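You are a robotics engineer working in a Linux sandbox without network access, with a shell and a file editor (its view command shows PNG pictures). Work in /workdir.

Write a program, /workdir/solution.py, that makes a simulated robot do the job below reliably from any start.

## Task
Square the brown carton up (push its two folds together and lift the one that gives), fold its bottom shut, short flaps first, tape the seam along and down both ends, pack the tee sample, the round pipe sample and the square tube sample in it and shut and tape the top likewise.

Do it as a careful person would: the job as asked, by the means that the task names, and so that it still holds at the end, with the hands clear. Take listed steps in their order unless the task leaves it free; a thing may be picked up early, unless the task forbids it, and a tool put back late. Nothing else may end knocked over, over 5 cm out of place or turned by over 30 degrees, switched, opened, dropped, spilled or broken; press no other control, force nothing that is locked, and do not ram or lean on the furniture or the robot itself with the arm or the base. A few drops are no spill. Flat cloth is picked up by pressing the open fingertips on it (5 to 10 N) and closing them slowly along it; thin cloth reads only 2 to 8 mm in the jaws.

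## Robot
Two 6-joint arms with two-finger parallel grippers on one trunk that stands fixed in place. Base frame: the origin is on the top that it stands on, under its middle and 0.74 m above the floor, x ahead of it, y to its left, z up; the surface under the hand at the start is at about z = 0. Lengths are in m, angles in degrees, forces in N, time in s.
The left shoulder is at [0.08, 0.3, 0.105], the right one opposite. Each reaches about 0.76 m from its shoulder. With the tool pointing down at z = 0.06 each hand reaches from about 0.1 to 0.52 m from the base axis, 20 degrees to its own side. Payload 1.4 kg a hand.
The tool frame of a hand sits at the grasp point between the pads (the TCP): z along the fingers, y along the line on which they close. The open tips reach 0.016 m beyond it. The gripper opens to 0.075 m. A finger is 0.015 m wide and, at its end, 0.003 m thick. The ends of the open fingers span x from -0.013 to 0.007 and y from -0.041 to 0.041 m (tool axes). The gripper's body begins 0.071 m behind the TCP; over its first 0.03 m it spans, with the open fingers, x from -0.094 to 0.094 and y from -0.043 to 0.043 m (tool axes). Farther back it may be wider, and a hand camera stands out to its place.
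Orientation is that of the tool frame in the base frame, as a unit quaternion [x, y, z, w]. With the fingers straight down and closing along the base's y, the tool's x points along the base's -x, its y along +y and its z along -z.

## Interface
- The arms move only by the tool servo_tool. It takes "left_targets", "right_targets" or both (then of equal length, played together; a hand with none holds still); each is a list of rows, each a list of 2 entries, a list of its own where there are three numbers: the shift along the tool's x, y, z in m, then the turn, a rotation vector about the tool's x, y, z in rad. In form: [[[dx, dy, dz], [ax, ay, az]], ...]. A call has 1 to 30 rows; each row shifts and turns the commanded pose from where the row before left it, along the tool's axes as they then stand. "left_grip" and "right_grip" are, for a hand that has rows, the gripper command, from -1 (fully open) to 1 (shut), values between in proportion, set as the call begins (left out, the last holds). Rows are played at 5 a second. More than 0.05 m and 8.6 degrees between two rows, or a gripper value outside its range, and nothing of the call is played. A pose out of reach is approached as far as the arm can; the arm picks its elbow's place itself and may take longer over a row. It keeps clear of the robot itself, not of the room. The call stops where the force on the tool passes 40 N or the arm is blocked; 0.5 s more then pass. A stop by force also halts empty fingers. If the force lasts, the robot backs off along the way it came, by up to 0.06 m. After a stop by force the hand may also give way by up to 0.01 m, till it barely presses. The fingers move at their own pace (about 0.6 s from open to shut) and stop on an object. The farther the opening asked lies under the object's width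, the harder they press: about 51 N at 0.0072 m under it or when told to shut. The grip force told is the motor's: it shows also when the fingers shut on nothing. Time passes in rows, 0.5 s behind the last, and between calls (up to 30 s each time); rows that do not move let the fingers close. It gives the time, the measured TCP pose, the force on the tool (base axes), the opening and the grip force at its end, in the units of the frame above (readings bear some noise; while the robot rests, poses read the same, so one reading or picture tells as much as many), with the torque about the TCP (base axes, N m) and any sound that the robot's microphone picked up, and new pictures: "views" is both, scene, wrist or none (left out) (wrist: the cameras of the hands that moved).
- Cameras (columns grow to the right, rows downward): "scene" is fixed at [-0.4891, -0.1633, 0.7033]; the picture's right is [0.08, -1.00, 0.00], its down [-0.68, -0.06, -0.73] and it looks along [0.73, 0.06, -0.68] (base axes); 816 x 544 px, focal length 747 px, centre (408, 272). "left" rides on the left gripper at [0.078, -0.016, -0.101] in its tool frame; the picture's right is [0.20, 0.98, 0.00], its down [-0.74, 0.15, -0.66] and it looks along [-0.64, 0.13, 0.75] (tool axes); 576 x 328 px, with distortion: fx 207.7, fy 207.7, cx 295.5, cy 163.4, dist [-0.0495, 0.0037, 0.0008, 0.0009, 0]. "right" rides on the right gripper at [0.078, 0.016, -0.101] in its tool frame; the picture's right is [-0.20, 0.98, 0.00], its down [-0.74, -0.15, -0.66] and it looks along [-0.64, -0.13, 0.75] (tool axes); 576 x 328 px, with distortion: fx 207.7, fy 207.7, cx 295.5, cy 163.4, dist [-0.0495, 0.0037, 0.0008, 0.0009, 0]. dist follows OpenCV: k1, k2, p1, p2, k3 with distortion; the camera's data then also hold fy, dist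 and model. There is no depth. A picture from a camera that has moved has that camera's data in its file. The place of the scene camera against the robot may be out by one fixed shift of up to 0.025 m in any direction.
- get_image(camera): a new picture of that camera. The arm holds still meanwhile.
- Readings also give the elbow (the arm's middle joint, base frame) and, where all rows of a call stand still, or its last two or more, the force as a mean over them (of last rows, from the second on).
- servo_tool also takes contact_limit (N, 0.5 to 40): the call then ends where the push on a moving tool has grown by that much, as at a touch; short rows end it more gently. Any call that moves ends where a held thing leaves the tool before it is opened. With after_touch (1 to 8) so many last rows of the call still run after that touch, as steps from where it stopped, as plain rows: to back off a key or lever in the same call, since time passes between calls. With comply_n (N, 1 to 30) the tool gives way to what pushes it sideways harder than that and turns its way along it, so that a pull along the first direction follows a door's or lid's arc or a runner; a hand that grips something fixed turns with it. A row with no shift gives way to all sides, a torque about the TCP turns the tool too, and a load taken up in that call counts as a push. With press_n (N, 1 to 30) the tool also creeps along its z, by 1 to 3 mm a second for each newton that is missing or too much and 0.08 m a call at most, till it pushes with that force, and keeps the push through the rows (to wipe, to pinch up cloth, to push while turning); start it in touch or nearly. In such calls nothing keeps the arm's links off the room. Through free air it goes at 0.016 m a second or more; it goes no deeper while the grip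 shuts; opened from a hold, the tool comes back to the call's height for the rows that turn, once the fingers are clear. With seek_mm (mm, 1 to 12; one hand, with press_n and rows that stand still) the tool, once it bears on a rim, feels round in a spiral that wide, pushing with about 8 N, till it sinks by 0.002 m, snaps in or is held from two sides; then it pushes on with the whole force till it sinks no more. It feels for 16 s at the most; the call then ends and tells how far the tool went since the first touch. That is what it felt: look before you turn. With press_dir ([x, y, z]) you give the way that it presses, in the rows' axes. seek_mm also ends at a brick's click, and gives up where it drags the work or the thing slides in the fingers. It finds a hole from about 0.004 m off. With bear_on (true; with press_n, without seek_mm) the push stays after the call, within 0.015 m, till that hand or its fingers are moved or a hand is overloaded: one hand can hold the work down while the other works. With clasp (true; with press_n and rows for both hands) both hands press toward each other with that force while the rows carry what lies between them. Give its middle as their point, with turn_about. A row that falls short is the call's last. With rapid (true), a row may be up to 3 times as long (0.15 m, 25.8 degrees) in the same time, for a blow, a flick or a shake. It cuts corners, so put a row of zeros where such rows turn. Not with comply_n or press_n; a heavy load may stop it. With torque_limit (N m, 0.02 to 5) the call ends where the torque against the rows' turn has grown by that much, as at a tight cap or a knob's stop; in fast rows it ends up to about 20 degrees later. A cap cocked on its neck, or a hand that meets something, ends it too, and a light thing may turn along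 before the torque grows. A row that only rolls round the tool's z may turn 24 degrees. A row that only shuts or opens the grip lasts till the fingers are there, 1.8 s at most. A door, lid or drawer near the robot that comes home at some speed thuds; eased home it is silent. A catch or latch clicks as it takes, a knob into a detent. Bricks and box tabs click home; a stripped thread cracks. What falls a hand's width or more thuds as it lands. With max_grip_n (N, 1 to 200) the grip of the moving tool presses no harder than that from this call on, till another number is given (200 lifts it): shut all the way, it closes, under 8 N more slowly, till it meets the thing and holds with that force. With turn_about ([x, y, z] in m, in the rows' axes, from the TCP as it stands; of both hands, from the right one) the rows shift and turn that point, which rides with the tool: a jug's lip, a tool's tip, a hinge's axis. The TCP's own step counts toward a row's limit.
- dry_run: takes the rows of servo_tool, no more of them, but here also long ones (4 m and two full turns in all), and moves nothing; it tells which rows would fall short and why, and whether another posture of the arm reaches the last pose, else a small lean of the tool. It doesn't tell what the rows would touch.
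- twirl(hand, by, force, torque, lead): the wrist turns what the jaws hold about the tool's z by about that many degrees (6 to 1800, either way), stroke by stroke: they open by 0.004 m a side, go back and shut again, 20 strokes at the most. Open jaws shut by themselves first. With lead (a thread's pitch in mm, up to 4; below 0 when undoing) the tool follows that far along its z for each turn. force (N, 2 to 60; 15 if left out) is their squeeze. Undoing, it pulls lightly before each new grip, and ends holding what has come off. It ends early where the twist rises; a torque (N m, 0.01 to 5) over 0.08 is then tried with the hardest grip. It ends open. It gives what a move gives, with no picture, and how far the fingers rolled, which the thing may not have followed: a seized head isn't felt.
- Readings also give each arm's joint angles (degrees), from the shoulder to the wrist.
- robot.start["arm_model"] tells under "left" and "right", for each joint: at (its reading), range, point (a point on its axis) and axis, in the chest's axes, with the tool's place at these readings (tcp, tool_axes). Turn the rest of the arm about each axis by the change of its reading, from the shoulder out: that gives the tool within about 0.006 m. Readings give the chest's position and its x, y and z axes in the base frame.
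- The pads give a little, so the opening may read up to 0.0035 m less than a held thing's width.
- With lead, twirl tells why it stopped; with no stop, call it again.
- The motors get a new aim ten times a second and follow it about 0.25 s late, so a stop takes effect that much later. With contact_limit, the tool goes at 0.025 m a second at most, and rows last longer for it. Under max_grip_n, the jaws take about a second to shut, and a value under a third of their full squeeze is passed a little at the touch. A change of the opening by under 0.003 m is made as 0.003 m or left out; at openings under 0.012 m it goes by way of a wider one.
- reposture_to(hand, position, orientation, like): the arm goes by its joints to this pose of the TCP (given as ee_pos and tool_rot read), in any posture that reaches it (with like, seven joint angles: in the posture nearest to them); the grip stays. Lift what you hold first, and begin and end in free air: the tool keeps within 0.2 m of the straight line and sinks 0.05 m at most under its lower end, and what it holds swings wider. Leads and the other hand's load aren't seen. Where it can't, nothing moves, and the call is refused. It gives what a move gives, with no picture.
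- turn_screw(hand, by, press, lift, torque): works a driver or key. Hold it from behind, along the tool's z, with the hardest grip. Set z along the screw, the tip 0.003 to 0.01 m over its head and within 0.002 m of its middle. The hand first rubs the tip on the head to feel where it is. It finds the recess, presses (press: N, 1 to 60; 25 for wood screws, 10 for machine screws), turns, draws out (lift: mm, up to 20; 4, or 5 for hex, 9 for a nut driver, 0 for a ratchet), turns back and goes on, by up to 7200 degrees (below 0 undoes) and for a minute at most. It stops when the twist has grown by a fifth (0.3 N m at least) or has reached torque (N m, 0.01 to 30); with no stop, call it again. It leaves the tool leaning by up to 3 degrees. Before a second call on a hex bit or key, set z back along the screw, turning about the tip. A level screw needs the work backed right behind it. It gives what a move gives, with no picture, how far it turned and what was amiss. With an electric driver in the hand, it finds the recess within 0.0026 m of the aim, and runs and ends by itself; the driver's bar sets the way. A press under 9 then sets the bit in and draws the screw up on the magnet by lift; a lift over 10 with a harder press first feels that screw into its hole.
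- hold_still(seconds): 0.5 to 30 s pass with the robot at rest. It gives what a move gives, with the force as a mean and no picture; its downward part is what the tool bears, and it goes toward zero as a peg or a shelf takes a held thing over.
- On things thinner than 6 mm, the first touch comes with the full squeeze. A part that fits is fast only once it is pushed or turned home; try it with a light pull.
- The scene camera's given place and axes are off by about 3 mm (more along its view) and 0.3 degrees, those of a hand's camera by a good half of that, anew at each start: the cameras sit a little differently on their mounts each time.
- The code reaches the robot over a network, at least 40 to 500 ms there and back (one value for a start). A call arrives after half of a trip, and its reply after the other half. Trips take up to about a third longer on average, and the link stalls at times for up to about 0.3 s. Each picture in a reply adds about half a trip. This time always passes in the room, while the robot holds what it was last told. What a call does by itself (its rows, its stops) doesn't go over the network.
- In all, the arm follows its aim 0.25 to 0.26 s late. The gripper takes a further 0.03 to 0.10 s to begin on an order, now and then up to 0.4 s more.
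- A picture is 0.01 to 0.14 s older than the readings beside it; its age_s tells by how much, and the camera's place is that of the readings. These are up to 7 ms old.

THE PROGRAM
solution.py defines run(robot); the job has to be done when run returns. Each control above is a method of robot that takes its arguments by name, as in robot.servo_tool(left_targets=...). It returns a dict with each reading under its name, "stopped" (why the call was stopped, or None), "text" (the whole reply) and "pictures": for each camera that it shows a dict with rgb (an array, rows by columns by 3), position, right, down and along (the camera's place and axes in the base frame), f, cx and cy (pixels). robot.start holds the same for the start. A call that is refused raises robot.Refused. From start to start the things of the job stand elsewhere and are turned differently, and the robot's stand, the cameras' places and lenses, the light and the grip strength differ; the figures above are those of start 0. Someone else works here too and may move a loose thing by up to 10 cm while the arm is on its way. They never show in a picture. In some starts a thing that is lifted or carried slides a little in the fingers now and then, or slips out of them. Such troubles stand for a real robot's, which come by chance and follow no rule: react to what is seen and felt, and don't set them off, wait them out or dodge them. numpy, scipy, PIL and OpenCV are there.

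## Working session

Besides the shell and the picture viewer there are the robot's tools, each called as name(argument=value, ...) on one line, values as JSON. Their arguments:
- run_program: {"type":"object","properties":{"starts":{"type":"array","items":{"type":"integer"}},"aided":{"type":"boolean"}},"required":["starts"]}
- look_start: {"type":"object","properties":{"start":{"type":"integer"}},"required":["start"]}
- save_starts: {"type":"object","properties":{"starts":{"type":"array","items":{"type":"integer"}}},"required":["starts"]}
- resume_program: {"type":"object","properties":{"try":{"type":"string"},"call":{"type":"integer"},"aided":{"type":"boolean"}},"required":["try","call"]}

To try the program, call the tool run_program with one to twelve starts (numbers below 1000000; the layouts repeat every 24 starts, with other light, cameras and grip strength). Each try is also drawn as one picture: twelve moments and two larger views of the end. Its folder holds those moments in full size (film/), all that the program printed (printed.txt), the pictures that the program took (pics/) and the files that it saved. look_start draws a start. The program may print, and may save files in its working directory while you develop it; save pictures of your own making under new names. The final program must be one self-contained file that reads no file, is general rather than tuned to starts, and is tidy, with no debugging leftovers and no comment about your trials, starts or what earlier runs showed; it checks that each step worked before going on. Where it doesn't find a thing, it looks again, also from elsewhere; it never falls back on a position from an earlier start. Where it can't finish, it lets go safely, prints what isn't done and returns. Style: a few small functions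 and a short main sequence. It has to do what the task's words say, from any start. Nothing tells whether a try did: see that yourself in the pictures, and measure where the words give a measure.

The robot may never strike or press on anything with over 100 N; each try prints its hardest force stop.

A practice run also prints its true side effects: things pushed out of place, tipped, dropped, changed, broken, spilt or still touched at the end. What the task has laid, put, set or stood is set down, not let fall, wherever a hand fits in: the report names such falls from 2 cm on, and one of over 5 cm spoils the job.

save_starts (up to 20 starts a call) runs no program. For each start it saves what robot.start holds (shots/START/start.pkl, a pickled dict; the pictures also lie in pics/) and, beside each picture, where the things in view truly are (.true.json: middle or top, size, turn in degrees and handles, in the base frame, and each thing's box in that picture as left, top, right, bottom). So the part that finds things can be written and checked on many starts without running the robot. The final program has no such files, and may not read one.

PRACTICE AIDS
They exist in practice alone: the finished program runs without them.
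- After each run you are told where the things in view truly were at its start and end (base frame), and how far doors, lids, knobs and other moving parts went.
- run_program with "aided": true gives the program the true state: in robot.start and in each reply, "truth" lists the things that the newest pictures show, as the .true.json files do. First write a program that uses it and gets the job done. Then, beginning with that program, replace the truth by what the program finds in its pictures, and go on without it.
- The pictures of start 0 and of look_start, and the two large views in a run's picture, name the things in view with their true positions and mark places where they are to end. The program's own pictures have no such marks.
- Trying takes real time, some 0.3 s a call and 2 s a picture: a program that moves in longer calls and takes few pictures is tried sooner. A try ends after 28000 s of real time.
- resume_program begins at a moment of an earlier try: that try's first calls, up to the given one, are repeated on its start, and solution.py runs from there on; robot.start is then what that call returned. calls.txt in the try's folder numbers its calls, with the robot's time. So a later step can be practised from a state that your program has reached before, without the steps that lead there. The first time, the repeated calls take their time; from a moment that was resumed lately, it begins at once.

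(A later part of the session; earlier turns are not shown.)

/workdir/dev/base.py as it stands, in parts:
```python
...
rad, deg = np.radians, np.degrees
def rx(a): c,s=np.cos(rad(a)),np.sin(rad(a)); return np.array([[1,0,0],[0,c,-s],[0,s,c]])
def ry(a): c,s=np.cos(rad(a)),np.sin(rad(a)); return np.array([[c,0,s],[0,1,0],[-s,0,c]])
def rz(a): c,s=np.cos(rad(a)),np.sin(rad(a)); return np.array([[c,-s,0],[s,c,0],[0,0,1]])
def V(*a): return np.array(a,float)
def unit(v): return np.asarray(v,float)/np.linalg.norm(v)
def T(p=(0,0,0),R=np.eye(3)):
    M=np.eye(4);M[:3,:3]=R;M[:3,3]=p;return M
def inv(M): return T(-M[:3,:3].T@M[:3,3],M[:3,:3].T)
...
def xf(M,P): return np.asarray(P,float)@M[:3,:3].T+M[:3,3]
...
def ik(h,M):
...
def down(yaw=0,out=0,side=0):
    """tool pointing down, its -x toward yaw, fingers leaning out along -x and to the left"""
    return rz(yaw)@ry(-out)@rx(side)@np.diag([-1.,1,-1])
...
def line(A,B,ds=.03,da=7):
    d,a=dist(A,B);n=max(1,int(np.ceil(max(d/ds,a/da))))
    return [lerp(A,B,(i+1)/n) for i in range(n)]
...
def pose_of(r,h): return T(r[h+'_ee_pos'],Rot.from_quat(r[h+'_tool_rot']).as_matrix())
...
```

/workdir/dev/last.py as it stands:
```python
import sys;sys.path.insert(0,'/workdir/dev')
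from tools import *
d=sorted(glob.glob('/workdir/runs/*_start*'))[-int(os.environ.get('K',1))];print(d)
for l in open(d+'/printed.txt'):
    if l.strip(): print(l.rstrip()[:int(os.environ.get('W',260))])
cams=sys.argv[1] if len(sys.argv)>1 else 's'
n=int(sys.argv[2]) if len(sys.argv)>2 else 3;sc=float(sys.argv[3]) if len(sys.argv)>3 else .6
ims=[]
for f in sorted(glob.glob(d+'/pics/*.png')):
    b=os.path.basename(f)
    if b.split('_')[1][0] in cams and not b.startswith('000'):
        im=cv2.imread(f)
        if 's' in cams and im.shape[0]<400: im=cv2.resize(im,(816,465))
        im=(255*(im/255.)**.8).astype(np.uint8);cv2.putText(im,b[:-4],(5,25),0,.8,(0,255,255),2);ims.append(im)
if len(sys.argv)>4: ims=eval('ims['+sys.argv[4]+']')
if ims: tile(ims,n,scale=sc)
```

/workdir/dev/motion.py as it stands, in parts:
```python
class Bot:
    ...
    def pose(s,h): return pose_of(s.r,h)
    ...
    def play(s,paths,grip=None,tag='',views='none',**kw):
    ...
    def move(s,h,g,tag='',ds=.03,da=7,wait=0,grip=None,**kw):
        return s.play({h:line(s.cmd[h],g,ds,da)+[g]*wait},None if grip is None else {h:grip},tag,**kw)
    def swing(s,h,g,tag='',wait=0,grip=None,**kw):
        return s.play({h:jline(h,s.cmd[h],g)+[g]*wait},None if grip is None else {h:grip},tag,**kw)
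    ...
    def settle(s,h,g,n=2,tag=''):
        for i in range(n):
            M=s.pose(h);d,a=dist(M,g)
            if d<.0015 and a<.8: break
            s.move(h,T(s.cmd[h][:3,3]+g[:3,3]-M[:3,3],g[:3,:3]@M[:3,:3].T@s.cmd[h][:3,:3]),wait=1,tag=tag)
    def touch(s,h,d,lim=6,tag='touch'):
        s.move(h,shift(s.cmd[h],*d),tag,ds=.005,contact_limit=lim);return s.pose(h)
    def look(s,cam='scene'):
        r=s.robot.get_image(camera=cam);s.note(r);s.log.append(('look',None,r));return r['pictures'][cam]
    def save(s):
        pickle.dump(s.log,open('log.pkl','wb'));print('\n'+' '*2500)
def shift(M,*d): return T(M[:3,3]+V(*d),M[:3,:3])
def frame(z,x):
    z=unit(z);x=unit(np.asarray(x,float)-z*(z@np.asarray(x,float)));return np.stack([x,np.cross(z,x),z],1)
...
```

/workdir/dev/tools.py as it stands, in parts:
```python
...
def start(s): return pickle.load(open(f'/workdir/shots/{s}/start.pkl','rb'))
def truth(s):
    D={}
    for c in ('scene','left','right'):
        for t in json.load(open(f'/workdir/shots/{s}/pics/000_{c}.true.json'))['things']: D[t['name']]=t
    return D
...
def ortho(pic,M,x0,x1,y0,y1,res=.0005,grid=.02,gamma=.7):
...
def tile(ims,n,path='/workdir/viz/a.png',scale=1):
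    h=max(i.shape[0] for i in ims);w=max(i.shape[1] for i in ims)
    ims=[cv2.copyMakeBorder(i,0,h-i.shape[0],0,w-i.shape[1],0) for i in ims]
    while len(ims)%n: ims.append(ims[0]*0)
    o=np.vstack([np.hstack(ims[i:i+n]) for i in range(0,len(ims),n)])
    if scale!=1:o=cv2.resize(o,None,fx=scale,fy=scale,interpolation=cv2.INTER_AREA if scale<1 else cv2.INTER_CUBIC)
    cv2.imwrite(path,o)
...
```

```bash
cd /workdir; cat > dev/p4.py <<'E'
def run(robot):
    b=Bot(robot);L,R='left','right'
    c=b.truth['brown carton inside'];C=T((*c['top'][:2],0),rz(c['yaw']))@T((0,.045,0))
    def tip(p,Rm): return C@T(p,Rm)@T((.003,0,-.016))
    RL=ry(-25)@down(90)
    gl=lambda x,z:tip((x,0,z),RL); gr=lambda x,z,t=0:tip((x,0,z),rx(t*.1)@ry(t*.2)@down(t*.8))
    b.swing(L,gl(-.15,.08),grip=1);b.swing(R,gr(.29,.08),grip=1)
    b.play({L:line(b.cmd[L],gl(-.15,.025),.02),R:line(b.cmd[R],gr(.29,.025),.02)},tag='down')
    zl=b.touch(L,(0,0,-.05))[2,3]-gl(0,0)[2,3];zr=b.touch(R,(0,0,-.05))[2,3]-gr(0,0)[2,3];print(zl,zr)
    b.move(L,shift(b.cmd[L],0,0,-.008))
    b.move(R,gr(.2,zr-.001),'in',ds=.005,contact_limit=10,views='both')
    x0=xf(inv(C),xf(b.pose(R),(-.003,0,.016)))[0];print('x0',x0)
    for th in (0,5,10,20,35,50,65,80,90):
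        r=.135;x=x0-.15+r*np.cos(rad(th));z=zr+r*np.sin(rad(th))
        b.move(R,gr(x,z,th),f'th{th}',ds=.008,views='scene' if th in(20,50,90) else 'none')
    b.play({R:[b.cmd[R]]*10},tag='hold',views='both')
    b.move(R,gr(x0-.1,.14,90),'away',ds=.008);b.move(R,gr(.24,.13,90),'away',ds=.01,views='scene')
    b.play({R:[b.cmd[R]]*25},tag='wait')
    b.save()
E
cat dev/base.py dev/motion.py dev/p4.py > solution.py
```

```text
(no output)
```

run_program(starts=[22], aided=true)

```text
start 22: the program ran to its end; ended at 42 s after 20 calls; force stops 0; side effects: none; picture: runs/009_start22/film.png
truly, at the start (base frame, m): brown carton middle [0.169, -0.023, 0.002], turned -86.0 degrees; tee sample middle [0.478, -0.554, 0.018], turned 84.0 degrees; brown carton inside top [0.125, -0.026, 0.079], turned -86.0 degrees; round pipe sample middle [0.296, -0.379, 0.019], turned -35.0 degrees; square tube sample middle [0.408, -0.726, 0.015], turned 46.0 degrees; brown carton back top flap middle [0.268, -0.166, 0.011], turned to 0.0 degrees (shut 90.0, open 0.0); brown carton back wall middle [0.179, -0.172, 0.011], turned to 178.0 degrees (shut 90.0, open 0.0); leaflet middle [0.48, -0.094, 0.133], turned -106.0 degrees; brown carton back bottom flap middle [0.091, -0.178, 0.011], turned to 0.0 degrees (shut 90.0, open 0.0); red tape gun middle [0.144, -0.523, 0.029], turned 5.0 degrees; brown carton front top flap middle [0.258, -0.017, 0.002], turned to 0.0 degrees (shut 90.0, open 0.0); brown carton left top flap middle [0.251, 0.018, 0.008], turned to 0.0 degrees (shut 90.0, open 0.0); brown carton left wall middle [0.167, 0.012, 0.008], turned to 2.0 degrees (shut 90.0, open 0.0); brown carton front bottom flap middle [0.08, -0.029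, 0.002], turned to 0.0 degrees (shut 90.0, open 0.0); brown carton left bottom flap middle [0.082, 0.007, 0.008], turned to 0.0 degrees (shut 90.0, open 0.0)
truly, at the end (base frame, m): tee sample middle [0.478, -0.554, 0.018], turned 84.0 degrees; round pipe sample middle [0.296, -0.379, 0.019], turned -35.0 degrees; square tube sample middle [0.408, -0.726, 0.015], turned 46.0 degrees; brown carton left wall middle [0.155, 0.067, 0.008], turned to 2.0 degrees (shut 90.0, open 0.0); brown carton left top flap middle [0.239, 0.072, 0.008], turned to -0.2 degrees (shut 90.0, open 0.0); brown carton left bottom flap middle [0.07, 0.062, 0.009], turned to -0.8 degrees (shut 90.0, open 0.0); brown carton front top flap middle [0.245, 0.037, 0.002], turned to 0.5 degrees (shut 90.0, open 0.0); brown carton front bottom flap middle [0.068, 0.027, 0.002], turned to 0.8 degrees (shut 90.0, open 0.0); brown carton right wall middle [0.167, -0.153, 0.004], turned to 2.0 degrees (shut 90.0, open 0.0); brown carton back wall middle [0.165, -0.118, 0.011], turned to 178.0 degrees (shut 90.0, open 0.0); brown carton back top flap middle [0.253, -0.113, 0.011], turned to 0.1 degrees (shut 90.0, open 0.0); brown carton back bottom flap middle [0.076, -0.123, 0.011], turned to 0.3 degrees (shut 90.0, open 0.0); red tape gun middle [0.144, -0.523, 0.029], turned 5.0 degrees; leaflet middle [0.48, -0.094, 0.133], turned -106.0 degrees
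truly, parts that move: brown carton back top flap turns from 90 (shut) to 0 (open) degrees: 0 at the start, 0 to 0.1 on the way, 0.1 at the end; brown carton back wall turns from 90 (shut) to 0 (open) degrees: 178 at the start, 178 to 178 on the way, 178 at the end; brown carton back bottom flap turns from 90 (shut) to 0 (open) degrees: 0 at the start, 0 to 0.6 on the way, 0.3 at the end; brown carton front top flap turns from 90 (shut) to 0 (open) degrees: 0 at the start, 0 to 0.5 on the way, 0.5 at the end; brown carton left top flap turns from 90 (shut) to 0 (open) degrees: 0 at the start, -0.2 to 0 on the way, -0.2 at the end; brown carton left wall turns from 90 (shut) to 0 (open) degrees: 2 at the start, 2 to 2 on the way, 2 at the end; brown carton front bottom flap turns from 90 (shut) to 0 (open) degrees: 0 at the start, 0 to 2 on the way, 0.8 at the end; brown carton left bottom flap turns from 90 (shut) to 0 (open) degrees: 0 at the start, -1.5 to 0 on the way, -0.8 at the end
```

```bash
cd /workdir; python3 dev/last.py s 3 .55
```

```text
/workdir/runs/009_start22
down t7.0 |l p(156,138,42) e(0,5,2) a(1,0,0) F(3,3,3) g0 |r p(187,-305,47) e(-3,4,6) a(1,0,1) F(-1,0,2) g0 W2/?/178 B0/?/0/0 T0/?/0/0 C(169,-23,2)y-86t0
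   >> touch
touch t8.8 |l p(159,136,23) e(3,2,0) a(1,0,0) F(2,2,2) g0 W2/?/178 B0/?/0/0 T0/?/0/0 C(169,-23,2)y-86t0
   >> touch
touch t11.3 |r p(191,-307,16) e(1,3,0) a(0,0,1) F(0,0,1) g0 W2/?/178 B0/?/0/0 T0/?/0/0 C(169,-23,2)y-86t0
0.008399075407413602 9.99999999999994e-05
   >> touch
in t16.6 |r p(190,-234,16) e(6,0,1) a(-3,-2,1) F(-1,3,0) g0 W2/?/178 B0/?/0/0 T0/?/?/0
x0 0.2163260298474705
th0 t17.7 |r p(189,-233,15) e(5,-12,-1) a(-6,-3,2) F(-1,-8,3) g0 W2/?/178 B0/?/0/0 T0/?/?/0
th5 t18.6 |r p(185,-233,21) e(1,-12,-7) a(-7,-1,0) F(-2,-2,-4) g0 W2/?/178 B0/?/0/0 T0/?/?/0
th10 t19.6 |r p(182,-233,30) e(-1,-14,-9) a(-7,-1,0) F(-1,-2,-4) g0 W2/?/178 B0/?/0/0 T0/?/?/0
th20 t20.8 |r p(182,-232,49) e(0,-18,-13) a(-9,-1,-1) F(1,-6,-8) g0 W2/?/178 B-2/?/2/1 T0/?/?/0
th35 t22.4 |r p(180,-198,87) e(0,1,-7) a(-3,-1,0) F(-1,-3,-4) g0 W2/?/178 B-1/?/1/0 T-0/?/?/0
th50 t24.0 |r p(179,-173,114) e(2,3,-5) a(-3,-2,0) F(-2,-2,-5) g0 W2/?/178 B-1/?/1/0 T-0/?/?/0
th65 t25.6 |r p(172,-148,130) e(-3,0,-8) a(-3,-1,0) F(-2,-3,-4) g0 W2/?/178 B-1/?/1/0 T-0/?/?/0
th80 t27.2 |r p(165,-115,141) e(-6,1,-7) a(-3,0,0) F(-3,-4,-5) g0 W2/?/178 B-1/?/1/0 T-0/?/?/0
th90 t28.4 |r p(161,-93,142) e(-9,0,-8) a(-3,0,0) F(-2,-4,-4) g0 W2/?/178 B-1/?/1/0 T-0/?/?/0
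hold t31.0 |r p(161,-93,142) e(-8,1,-8) a(-3,0,0) F(-2,-5,-4) g0 W2/?/178 B-1/?/1/0 T-0/?/0/0
away t33.1 |r p(177,-132,157) e(4,11,2) a(-2,-3,1) F(2,4,3) g0 W2/?/178 B-1/?/1/0 T-0/?/0/0
away t36.2 |r p(187,-261,148) e(6,5,3) a(-3,-3,0) F(-1,3,0) g0 W2/?/178 B-1/?/1/0 T-0/?/0/0
wait t41.9 |r p(187,-262,148) e(5,5,3) a(-3,-3,1) F(-1,3,0) g0 W2/?/178 B-1/?/1/0 T-0/?/0/0
```

```bash
cd /workdir; python3 - <<'E'
import sys;sys.path.insert(0,'/workdir/dev')
from tools import *
d='runs/009_start22/';print(sorted(os.listdir(d+'pics'))[::2], os.listdir(d+'film'))
L=pickle.load(open(d+'log.pkl','rb'));ims=[]
for tag,c,r in L:
    if tag in('in','th20'):
        for k,p in r['pictures'].items():
            im=p['rgb'][:,:,::-1]
            ims.append(cv2.resize(im[200:420,300:600],None,fx=2,fy=2) if k=='scene' else im)
    if tag in ('in','th10','th20'): print(tag,[(t['name'][13:],t['centre']) for t in r['truth'] if 'wall' in t['name']])
tile(ims,3)
E
```

```text
['000_left.json', '000_right.json', '000_scene.json', '009_right.json', '009_scene.json', '013_scene.json', '015_scene.json', '018_scene.json', '019_right.json', '019_scene.json', '021_scene.json'] ['05_24s.png', '11_42s.png', '01_6s.png', '02_11s.png', '06_24s.png', '09_36s.png', '04_21s.png', '03_17s.png', '00_0s.png', '10_42s.png', '07_28s.png', '08_31s.png']
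in [('left wall', [0.157, 0.066, 0.011]), ('back wall', [0.173, -0.118, 0.01])]
th10 [('left wall', [0.155, 0.067, 0.014]), ('back wall', [0.167, -0.117, 0.02])]
th20 [('left wall', [0.155, 0.068, 0.018]), ('back wall', [0.167, -0.116, 0.032])]
```

View /workdir/viz/a.png

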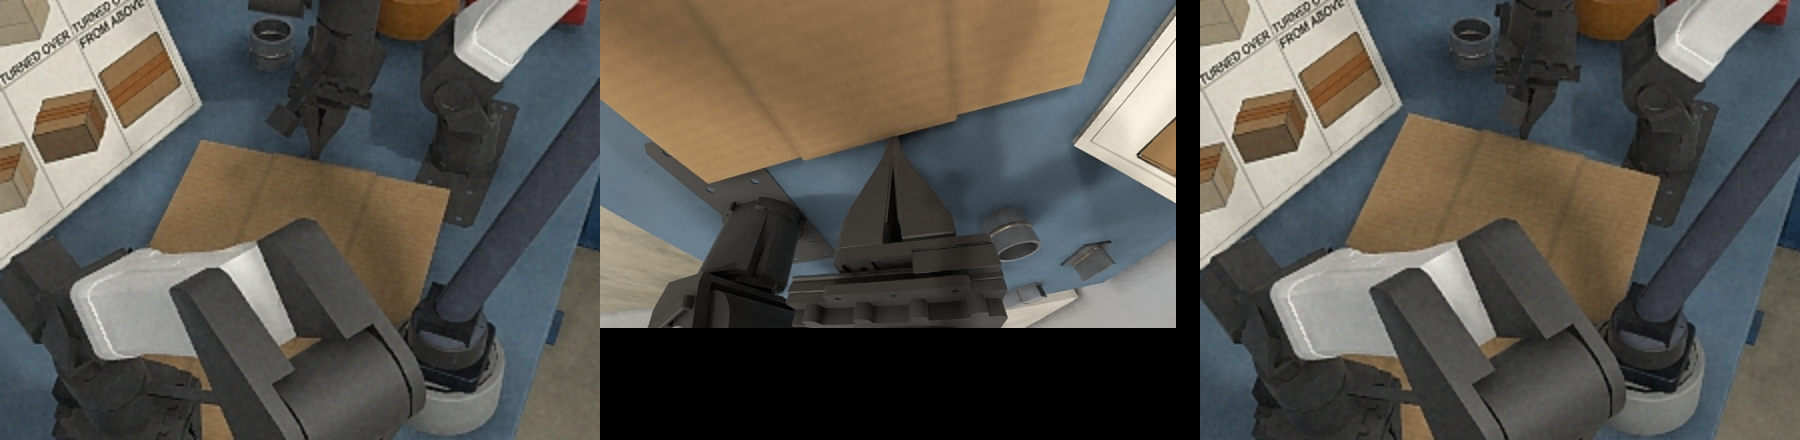

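```bash
cd /workdir; cat > dev/p4.py <<'E'
def run(robot):
    b=Bot(robot);L,R='left','right'
    c=b.truth['brown carton inside'];C=T((*c['top'][:2],0),rz(c['yaw']))@T((0,.045,0))
    def tip(p,Rm): return C@T(p,Rm)@T((.003,0,-.016))
    RL=ry(-25)@down(90)
    gl=lambda x,z:tip((x,0,z),RL); gr=lambda x,z,t=0,s=0:tip((x,0,z),rx(t*.1)@ry(t*.2+s)@down(t*.8))
    b.swing(L,gl(-.15,.08),grip=1);b.swing(R,gr(.29,.08),grip=1)
    b.play({L:line(b.cmd[L],gl(-.15,.025),.02),R:line(b.cmd[R],gr(.29,.025),.02)},tag='down')
    zl=b.touch(L,(0,0,-.05))[2,3]-gl(0,0)[2,3];zr=b.touch(R,(0,0,-.05))[2,3]-gr(0,0)[2,3];print(zl,zr)
    b.move(L,tip((-.14,0,zl-.012),ry(-30)@down(90)),'L')
    b.move(R,gr(.2,zr-.001),'in',ds=.005,contact_limit=8)
    x0=xf(inv(C),xf(b.pose(R),(-.003,0,.016)))[0];print('x0',x0)
    b.move(R,gr(x0-.02,zr,0,5),'sq',ds=.005)
    for i in range(8):
        b.move(R,gr(x0-.02-i*.008,zr+.028+i*.002,0,5+i*3),f'sq{i}',ds=.005,wait=2,views='wrist' if i==0 else 'none')
        if b.truth['brown carton back wall']['now']<172: break
    s=5+i*3
    for th in (35,50,65,80,90):
        r=.135;x=x0-.15+r*np.cos(rad(th));z=zr+r*np.sin(rad(th))
        b.move(R,gr(x,z,th,10),f'th{th}',ds=.008,views='scene' if th in(50,90) else 'none')
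    b.play({R:[b.cmd[R]]*10},tag='hold',views='both')
    b.move(R,gr(x0-.1,.14,90),'away',ds=.008);b.move(R,gr(.24,.13,90),'away',ds=.01,views='scene')
    b.play({R:[b.cmd[R]]*25},tag='wait')
    b.save()
E
cat dev/base.py dev/motion.py dev/p4.py > solution.py
```

```text
(no output)
```

run_program(starts=[22], aided=true)

```text
start 22: the program ran to its end; ended at 51 s after 25 calls; force stops 0; side effects: none; picture: runs/010_start22/film.png
truly, at the start (base frame, m): brown carton middle [0.169, -0.023, 0.002], turned -86.0 degrees; tee sample middle [0.478, -0.554, 0.018], turned 84.0 degrees; brown carton inside top [0.125, -0.026, 0.079], turned -86.0 degrees; round pipe sample middle [0.296, -0.379, 0.019], turned -35.0 degrees; square tube sample middle [0.408, -0.726, 0.015], turned 46.0 degrees; brown carton back top flap middle [0.268, -0.166, 0.011], turned to 0.0 degrees (shut 90.0, open 0.0); brown carton back wall middle [0.179, -0.172, 0.011], turned to 178.0 degrees (shut 90.0, open 0.0); leaflet middle [0.48, -0.094, 0.133], turned -106.0 degrees; brown carton back bottom flap middle [0.091, -0.178, 0.011], turned to 0.0 degrees (shut 90.0, open 0.0); red tape gun middle [0.144, -0.523, 0.029], turned 5.0 degrees; brown carton front top flap middle [0.258, -0.017, 0.002], turned to 0.0 degrees (shut 90.0, open 0.0); brown carton left top flap middle [0.251, 0.018, 0.008], turned to 0.0 degrees (shut 90.0, open 0.0); brown carton left wall middle [0.167, 0.012, 0.008], turned to 2.0 degrees (shut 90.0, open 0.0); brown carton front bottom flap middle [0.08, -0.029, 0.002], turned to 0.0 degrees (shut 90.0, open 0.0); brown carton left bottom flap middle [0.082, 0.007, 0.008], turned to 0.0 degrees (shut 90.0, open 0.0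)
truly, at the end (base frame, m): tee sample middle [0.478, -0.554, 0.018], turned 84.0 degrees; round pipe sample middle [0.296, -0.379, 0.019], turned -35.0 degrees; square tube sample middle [0.408, -0.726, 0.015], turned 46.0 degrees; brown carton left wall middle [0.155, 0.068, 0.008], turned to 2.0 degrees (shut 90.0, open 0.0); brown carton left top flap middle [0.24, 0.075, 0.008], turned to -0.2 degrees (shut 90.0, open 0.0); brown carton left bottom flap middle [0.07, 0.062, 0.009], turned to -1.1 degrees (shut 90.0, open 0.0); brown carton front top flap middle [0.246, 0.04, 0.002], turned to 0.6 degrees (shut 90.0, open 0.0); brown carton front bottom flap middle [0.069, 0.027, 0.002], turned to 1.1 degrees (shut 90.0, open 0.0); brown carton right wall middle [0.171, -0.151, 0.004], turned to 2.0 degrees (shut 90.0, open 0.0); brown carton back wall middle [0.168, -0.116, 0.011], turned to 178.0 degrees (shut 90.0, open 0.0); brown carton back top flap middle [0.257, -0.11, 0.011], turned to 0.0 degrees (shut 90.0, open 0.0); brown carton back bottom flap middle [0.08, -0.123, 0.011], turned to 0.3 degrees (shut 90.0, open 0.0); red tape gun middle [0.144, -0.523, 0.029], turned 5.0 degrees; leaflet middle [0.48, -0.094, 0.133], turned -106.0 degrees
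truly, parts that move: brown carton back top flap turns from 90 (shut) to 0 (open) degrees: 0 at the start, 0 to 0 on the way, 0 at the end; brown carton back wall turns from 90 (shut) to 0 (open) degrees: 178 at the start, 178 to 178 on the way, 178 at the end; brown carton back bottom flap turns from 90 (shut) to 0 (open) degrees: 0 at the start, 0 to 0.3 on the way, 0.3 at the end; brown carton front top flap turns from 90 (shut) to 0 (open) degrees: 0 at the start, 0 to 0.6 on the way, 0.6 at the end; brown carton left top flap turns from 90 (shut) to 0 (open) degrees: 0 at the start, -0.2 to 0 on the way, -0.2 at the end; brown carton left wall turns from 90 (shut) to 0 (open) degrees: 2 at the start, 2 to 2 on the way, 2 at the end; brown carton front bottom flap turns from 90 (shut) to 0 (open) degrees: 0 at the start, 0 to 1.1 on the way, 1.1 at the end; brown carton left bottom flap turns from 90 (shut) to 0 (open) degrees: 0 at the start, -1.1 to 0 on the way, -1.1 at the end
```

```bash
cd /workdir; python3 dev/last.py s 3 .55
```

```text
/workdir/runs/010_start22
down t7.0 |l p(156,138,42) e(0,4,2) a(1,0,0) F(2,3,3) g0 |r p(187,-305,47) e(-3,4,6) a(1,0,1) F(1,1,3) g0 W2/?/178 B0/?/0/0 T0/?/0/0 C(169,-23,2)y-86t0
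   >> touch
touch t8.8 |l p(159,136,23) e(3,3,0) a(1,-1,0) F(1,1,3) g0 W2/?/178 B0/?/0/0 T0/?/0/0 C(169,-23,2)y-86t0
   >> touch
touch t11.3 |r p(191,-307,16) e(1,2,0) a(0,0,1) F(0,0,2) g0 W2/?/178 B0/?/0/0 T0/?/0/0 C(169,-23,2)y-86t0
0.0086990754074136 0.0
L t12.1 |l p(159,137,22) e(3,12,12) a(4,0,1) F(0,10,24) g0 W2/?/178 B0/?/0/0 T0/?/0/0 C(169,-23,2)y-86t0
   >> touch
in t16.6 |r p(191,-234,16) e(6,0,1) a(-2,-2,1) F(-1,2,1) g0 W2/?/178 B0/?/0/0 T0/?/0/0 C(160,31,3)y-85t1
x0 0.21621140707184489
sq t18.0 |r p(190,-232,16) e(7,-15,0) a(-7,-2,1) F(0,-9,6) g0 W2/?/178 B0/?/0/0 T0/?/0/0 C(160,31,3)y-85t1
sq0 t20.1 |r p(184,-232,33) e(1,-15,-11) a(-7,-1,2) F(0,-6,-5) g0 W2/?/178 B0/?/0/0 T0/?/0/0 C(158,32,8)y-86t2
sq1 t21.5 |r p(184,-232,34) e(1,-22,-12) a(-10,-2,1) F(0,-4,-3) g0 W2/?/178 B0/?/0/0 T0/?/0/0 C(158,32,9)y-86t2
sq2 t22.9 |r p(184,-232,35) e(2,-29,-14) a(-12,-2,1) F(2,-5,-1) g0 W2/?/178 B0/?/0/0 T0/?/0/0 C(158,32,9)y-86t2
sq3 t24.3 |r p(185,-231,36) e(3,-35,-15) a(-15,-2,0) F(3,-7,1) g0 W2/?/178 B0/?/0/0 T0/?/0/0 C(158,32,9)y-86t2
sq4 t25.7 |r p(186,-230,36) e(5,-42,-16) a(-17,-2,0) F(2,-8,3) g0 W2/?/178 B0/?/0/0 T0/?/0/0 C(159,32,9)y-85t2
sq5 t27.0 |r p(187,-230,33) e(6,-48,-21) a(-19,-2,-1) F(2,-9,3) g0 W2/?/178 B0/?/-0/0 T0/?/0/0 C(159,32,8)y-85t2
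sq6 t28.4 |r p(187,-229,30) e(6,-54,-25) a(-22,-2,-1) F(1,-11,4) g0 W2/?/178 B0/?/-0/0 T0/?/0/0 C(159,33,7)y-85t2
sq7 t29.8 |r p(187,-227,27) e(7,-60,-31) a(-24,-3,-1) F(1,-15,4) g0 W2/?/178 B0/?/-0/0 T0/?/0/0 C(159,34,6)y-85t1
th35 t31.8 |r p(184,-201,85) e(4,0,-8) a(-3,-1,0) F(-1,-2,-4) g0 W2/?/178 B-1/?/1/0 T-0/?/1/0 C(158,33,2)y-86t0
th50 t33.3 |r p(179,-178,112) e(1,1,-7) a(-2,-1,0) F(-2,-2,-5) g0 W2/?/178 B-1/?/1/0 T-0/?/?/0
th65 t35.1 |r p(169,-150,128) e(-5,1,-10) a(-3,0,0) F(-4,-2,-5) g0 W2/?/178 B-1/?/1/0 T-0/?/?/0
th80 t36.7 |r p(163,-117,139) e(-9,2,-8) a(-2,0,1) F(-3,-3,-3) g0 W2/?/178 B-1/?/1/0 T-0/?/?/0
th90 t37.9 |r p(161,-96,140) e(-9,0,-9) a(-2,0,1) F(-2,-4,-5) g0 W2/?/178 B-1/?/1/0 T-0/?/?/0
hold t40.5 |r p(162,-95,140) e(-8,1,-8) a(-2,0,1) F(-2,-4,-4) g0 W2/?/178 B-1/?/1/0 T-0/?/1/0
away t42.4 |r p(169,-134,147) e(-4,9,-8) a(-1,-1,2) F(-2,2,-5) g0 W2/?/178 B-1/?/1/0 T-0/?/1/0
away t45.6 |r p(187,-262,146) e(5,5,2) a(-3,-2,1) F(0,2,-1) g0 W2/?/178 B-1/?/1/0 T-0/?/1/0
wait t51.2 |r p(186,-263,146) e(4,4,1) a(-3,-2,1) F(-1,3,0) g0 W2/?/178 B-1/?/1/0 T-0/?/1/0
```

```bash
cd /workdir; python3 - <<'E'
import sys;sys.path.insert(0,'/workdir/dev')
from tools import *
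L=[r for t,c,r in pickle.load(open('runs/006_start0/log.pkl','rb')) if t=='show']
ims=[]
def view(r,plane,off):
    p=r['pictures']['scene'];M=pose_of(r,'right')
    print((p['position']-M[:3,3])@M[:3,:3])
    A=T(off,np.array([[0,1,0],[0,0,1],[1,0,0.]])) if plane=='zx' else T(off,np.array([[0,0,-1],[0,1,0],[1,0,0.]]))
    return ortho(p,M@A,-.24,.05,-.13,.13,res=.0005,grid=.02,gamma=.5)
ims=[view(L[1],'zx',(0,-.04,0)),view(L[2],'zy',(-.04,0,0)),view(L[4],'zy',(0,0,0))]
tile(ims,3)
E
```

```text
[ 0.1726  0.7925 -0.216 ]
[-0.7941  0.1815 -0.2017]
[ 0.686   0.4347 -0.2166]
```

View /workdir/viz/a.png

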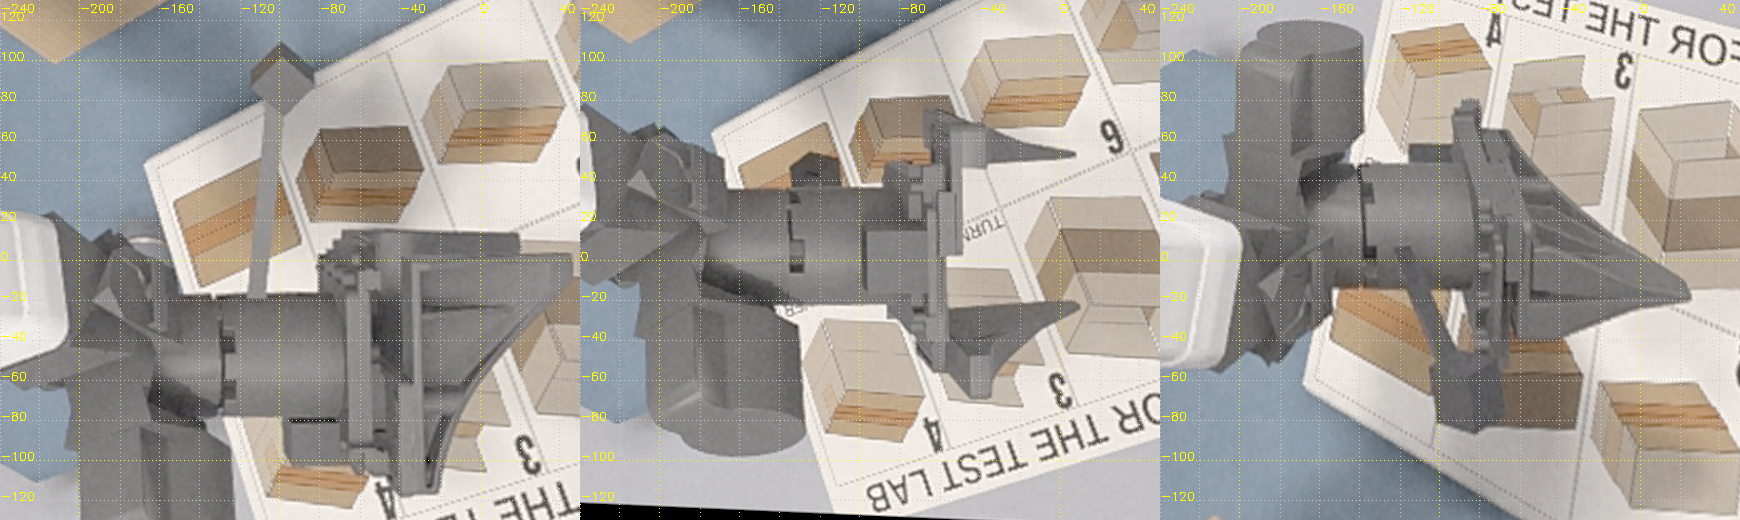

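```bash
cd /workdir; python3 - <<'E'
import sys;sys.path.insert(0,'/workdir/dev')
from tools import *
r=start(10);p=r['pictures']['left'];M=pose_of(r,'left')
def view(plane,off):
    A=T(off,np.array([[0,1,0],[0,0,1],[1,0,0.]])) if plane=='zx' else T(off,np.array([[0,0,-1],[0,1,0],[1,0,0.]]))
    return ortho(p,M@A,-.1,.03,-.1,.1 if plane=='zy' else .03,res=.0003,grid=.01,gamma=.45)
tile([view('zx',(0,.0375,0)),view('zy',(.004,0,0)),cv2.resize((255*(p['rgb'][100:,100:500,::-1]/255)**.45).astype(np.uint8),None,fx=2,fy=2)],3)
E
```

```text
(no output)
```

View /workdir/viz/a.png

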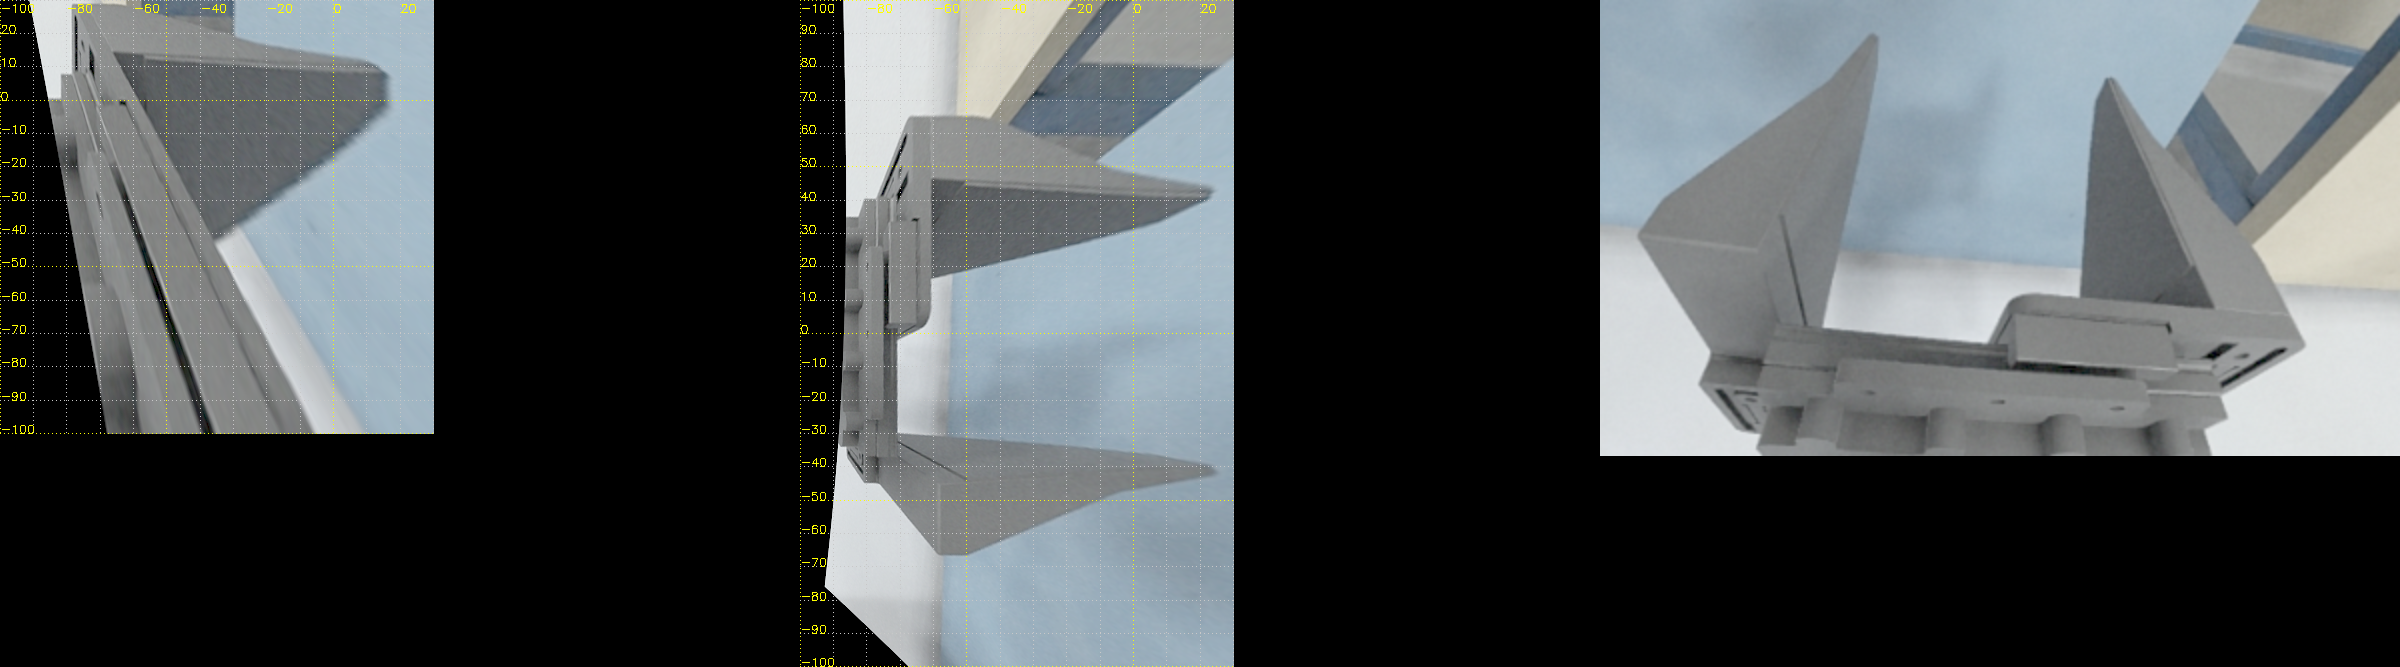

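```bash
cd /workdir
cat > dev/p4.py <<'E'
def run(robot):
    b=Bot(robot);L,R='left','right'
    def cframe():
        t=b.truth['brown carton left wall'];a=b.truth['brown carton back wall'];u=V(*a['centre'])-t['centre'];u[2]=0;u=unit(u)
        return T(V(*t['centre'][:2],0)+u*.035,frame((0,0,1),u))
    C=cframe()
    def tip(p,Rm): return C@T(p,Rm)@T((-.002,0,-.016))
    def camat(h,p,Rm): return C@T(p,Rm)@T((-.078,.016 if h==L else -.016,.101))
    b.swing(L,tip((-.15,0,.1),down(90,10)),grip=1)
    for p,Rm in (((-.16,-.03,.03),down(30,50)),((-.14,.12,.03),down(-60,50))):
        g=camat(L,p,Rm);print(ik(L,g))
        if ik(L,g)[1]<0: continue
        b.swing(L,shift(g,0,0,.06));b.move(L,g,'view',ds=.01,views='wrist');b.move(L,shift(g,0,0,.08))
    gl=lambda x,z,t=50:tip((x,0,z),ry(-t)@down(90)); gr=lambda x,z,t=50:tip((x,0,z),ry(t)@down(90))
    b.swing(L,gl(-.19,.08),grip=1);b.move(L,gl(-.19,.025));zl=b.touch(L,(0,0,-.05))[2,3]-gl(0,0)[2,3]
    b.move(L,gl(-.19,zl-.012),'L')
    g0=lambda x,z:tip((x,0,z),down(20))
    b.swing(R,g0(.29,.08),grip=1);b.move(R,g0(.29,.025));z0=b.touch(R,(0,0,-.05))[2,3]-g0(0,0)[2,3]
    b.move(R,g0(.17,z0-.001),'in',ds=.005,contact_limit=8,views='both')
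    x0=xf(inv(C),xf(b.pose(R),(.002,0,.016)))[0];print('x0',x0)
    b.move(R,g0(x0+.02,.06));b.swing(R,gr(x0+.02,.06));b.move(R,gr(x0+.02,.025));zr=b.touch(R,(0,0,-.05))[2,3]-gr(0,0)[2,3]
    for hz in (.008,.004):
        b.move(R,gr(x0+.02,zr+.02));b.move(R,gr(x0+.02,zr+hz),ds=.005);b.settle(R,gr(x0+.02,zr+hz),tag='h')
        c0=b.cmd[R];u=C[:3,0]
        b.move(R,shift(c0,*(-u*.04)),'sq',ds=.005,wait=1,views='wrist')
        for i in range(5):
            b.move(R,shift(c0,*(-u*(.045+.012*i)+V(0,0,.022+.004*i))),f'sq{i}',ds=.005,wait=2,views='wrist' if i==4 else 'none')
            if b.truth['brown carton back wall']['now']<172: break
        if b.truth['brown carton back wall']['now']<172: break
        b.move(R,gr(x0+.03,zr+.03),'off',ds=.008)
    b.look();b.save()
E
cat dev/base.py dev/motion.py dev/p4.py > solution.py
```

```text
(no output)
```

run_program(starts=[22], aided=true)

```text
start 22: the program ran to its end; ended at 73 s after 42 calls; force stops 0; side effects: none; picture: runs/011_start22/film.png
truly, at the start (base frame, m): brown carton middle [0.169, -0.023, 0.002], turned -86.0 degrees; tee sample middle [0.478, -0.554, 0.018], turned 84.0 degrees; brown carton inside top [0.125, -0.026, 0.079], turned -86.0 degrees; round pipe sample middle [0.296, -0.379, 0.019], turned -35.0 degrees; square tube sample middle [0.408, -0.726, 0.015], turned 46.0 degrees; brown carton back top flap middle [0.268, -0.166, 0.011], turned to 0.0 degrees (shut 90.0, open 0.0); brown carton back wall middle [0.179, -0.172, 0.011], turned to 178.0 degrees (shut 90.0, open 0.0); leaflet middle [0.48, -0.094, 0.133], turned -106.0 degrees; brown carton back bottom flap middle [0.091, -0.178, 0.011], turned to 0.0 degrees (shut 90.0, open 0.0);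 red tape gun middle [0.144, -0.523, 0.029], turned 5.0 degrees; brown carton front top flap middle [0.258, -0.017, 0.002], turned to 0.0 degrees (shut 90.0, open 0.0); brown carton left top flap middle [0.251, 0.018, 0.008], turned to 0.0 degrees (shut 90.0, open 0.0); brown carton left wall middle [0.167, 0.012, 0.008], turned to 2.0 degrees (shut 90.0, open 0.0); brown carton front bottom flap middle [0.08, -0.029, 0.002], turned to 0.0 degrees (shut 90.0, open 0.0); brown carton left bottom flap middle [0.082, 0.007, 0.008], turned to 0.0 degrees (shut 90.0, open 0.0)
truly, at the end (base frame, m): brown carton middle [0.161, 0.063, 0.002], turned -88.0 degrees; tee sample middle [0.478, -0.554, 0.018], turned 84.0 degrees; brown carton inside top [0.117, 0.061, 0.079], turned -88.0 degrees; round pipe sample middle [0.296, -0.379, 0.019], turned -35.0 degrees; square tube sample middle [0.408, -0.726, 0.015], turned 46.0 degrees; brown carton left wall middle [0.16, 0.098, 0.008], turned to 2.0 degrees (shut 90.0, open 0.0); brown carton left top flap middle [0.245, 0.1, 0.008], turned to 0.3 degrees (shut 90.0, open 0.0); brown carton right wall middle [0.167, -0.123, 0.004], turned to 2.0 degrees (shut 90.0, open 0.0); brown carton back wall middle [0.166, -0.087, 0.011], turned to 178.0 degrees (shut 90.0, open 0.0); brown carton left bottom flap middle [0.075, 0.095, 0.008], turned to 0.0 degrees (shut 90.0, open 0.0); brown carton right top flap middle [0.252, -0.12, 0.004], turned to -0.0 degrees (shut 90.0, open 0.0); brown carton front top flap middle [0.25, 0.065, 0.002], turned to 0.0 degrees (shut 90.0, open 0.0); brown carton right bottom flap middle [0.082, -0.125, 0.004], turned to -0.0 degrees (shut 90.0, open 0.0); brown carton back top flap middle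 [0.255, -0.085, 0.011], turned to 0.0 degrees (shut 90.0, open 0.0); brown carton front bottom flap middle [0.073, 0.06, 0.002], turned to 0.0 degrees (shut 90.0, open 0.0); brown carton back bottom flap middle [0.077, -0.09, 0.011], turned to 0.0 degrees (shut 90.0, open 0.0)
truly, parts that move: brown carton back top flap turns from 90 (shut) to 0 (open) degrees: 0 at the start, 0 to 0 on the way, 0 at the end; brown carton back wall turns from 90 (shut) to 0 (open) degrees: 178 at the start, 178 to 178 on the way, 178 at the end; brown carton back bottom flap turns from 90 (shut) to 0 (open) degrees: 0 at the start, 0 to 0 on the way, 0 at the end; brown carton front top flap turns from 90 (shut) to 0 (open) degrees: 0 at the start, 0 to 0 on the way, 0 at the end; brown carton left top flap turns from 90 (shut) to 0 (open) degrees: 0 at the start, 0 to 0.3 on the way, 0.3 at the end; brown carton left wall turns from 90 (shut) to 0 (open) degrees: 2 at the start, 2 to 2 on the way, 2 at the end; brown carton front bottom flap turns from 90 (shut) to 0 (open) degrees: 0 at the start, 0 to 0 on the way, 0 at the end; brown carton left bottom flap turns from 90 (shut) to 0 (open) degrees: 0 at the start, 0 to 0 on the way, 0 at the end
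```

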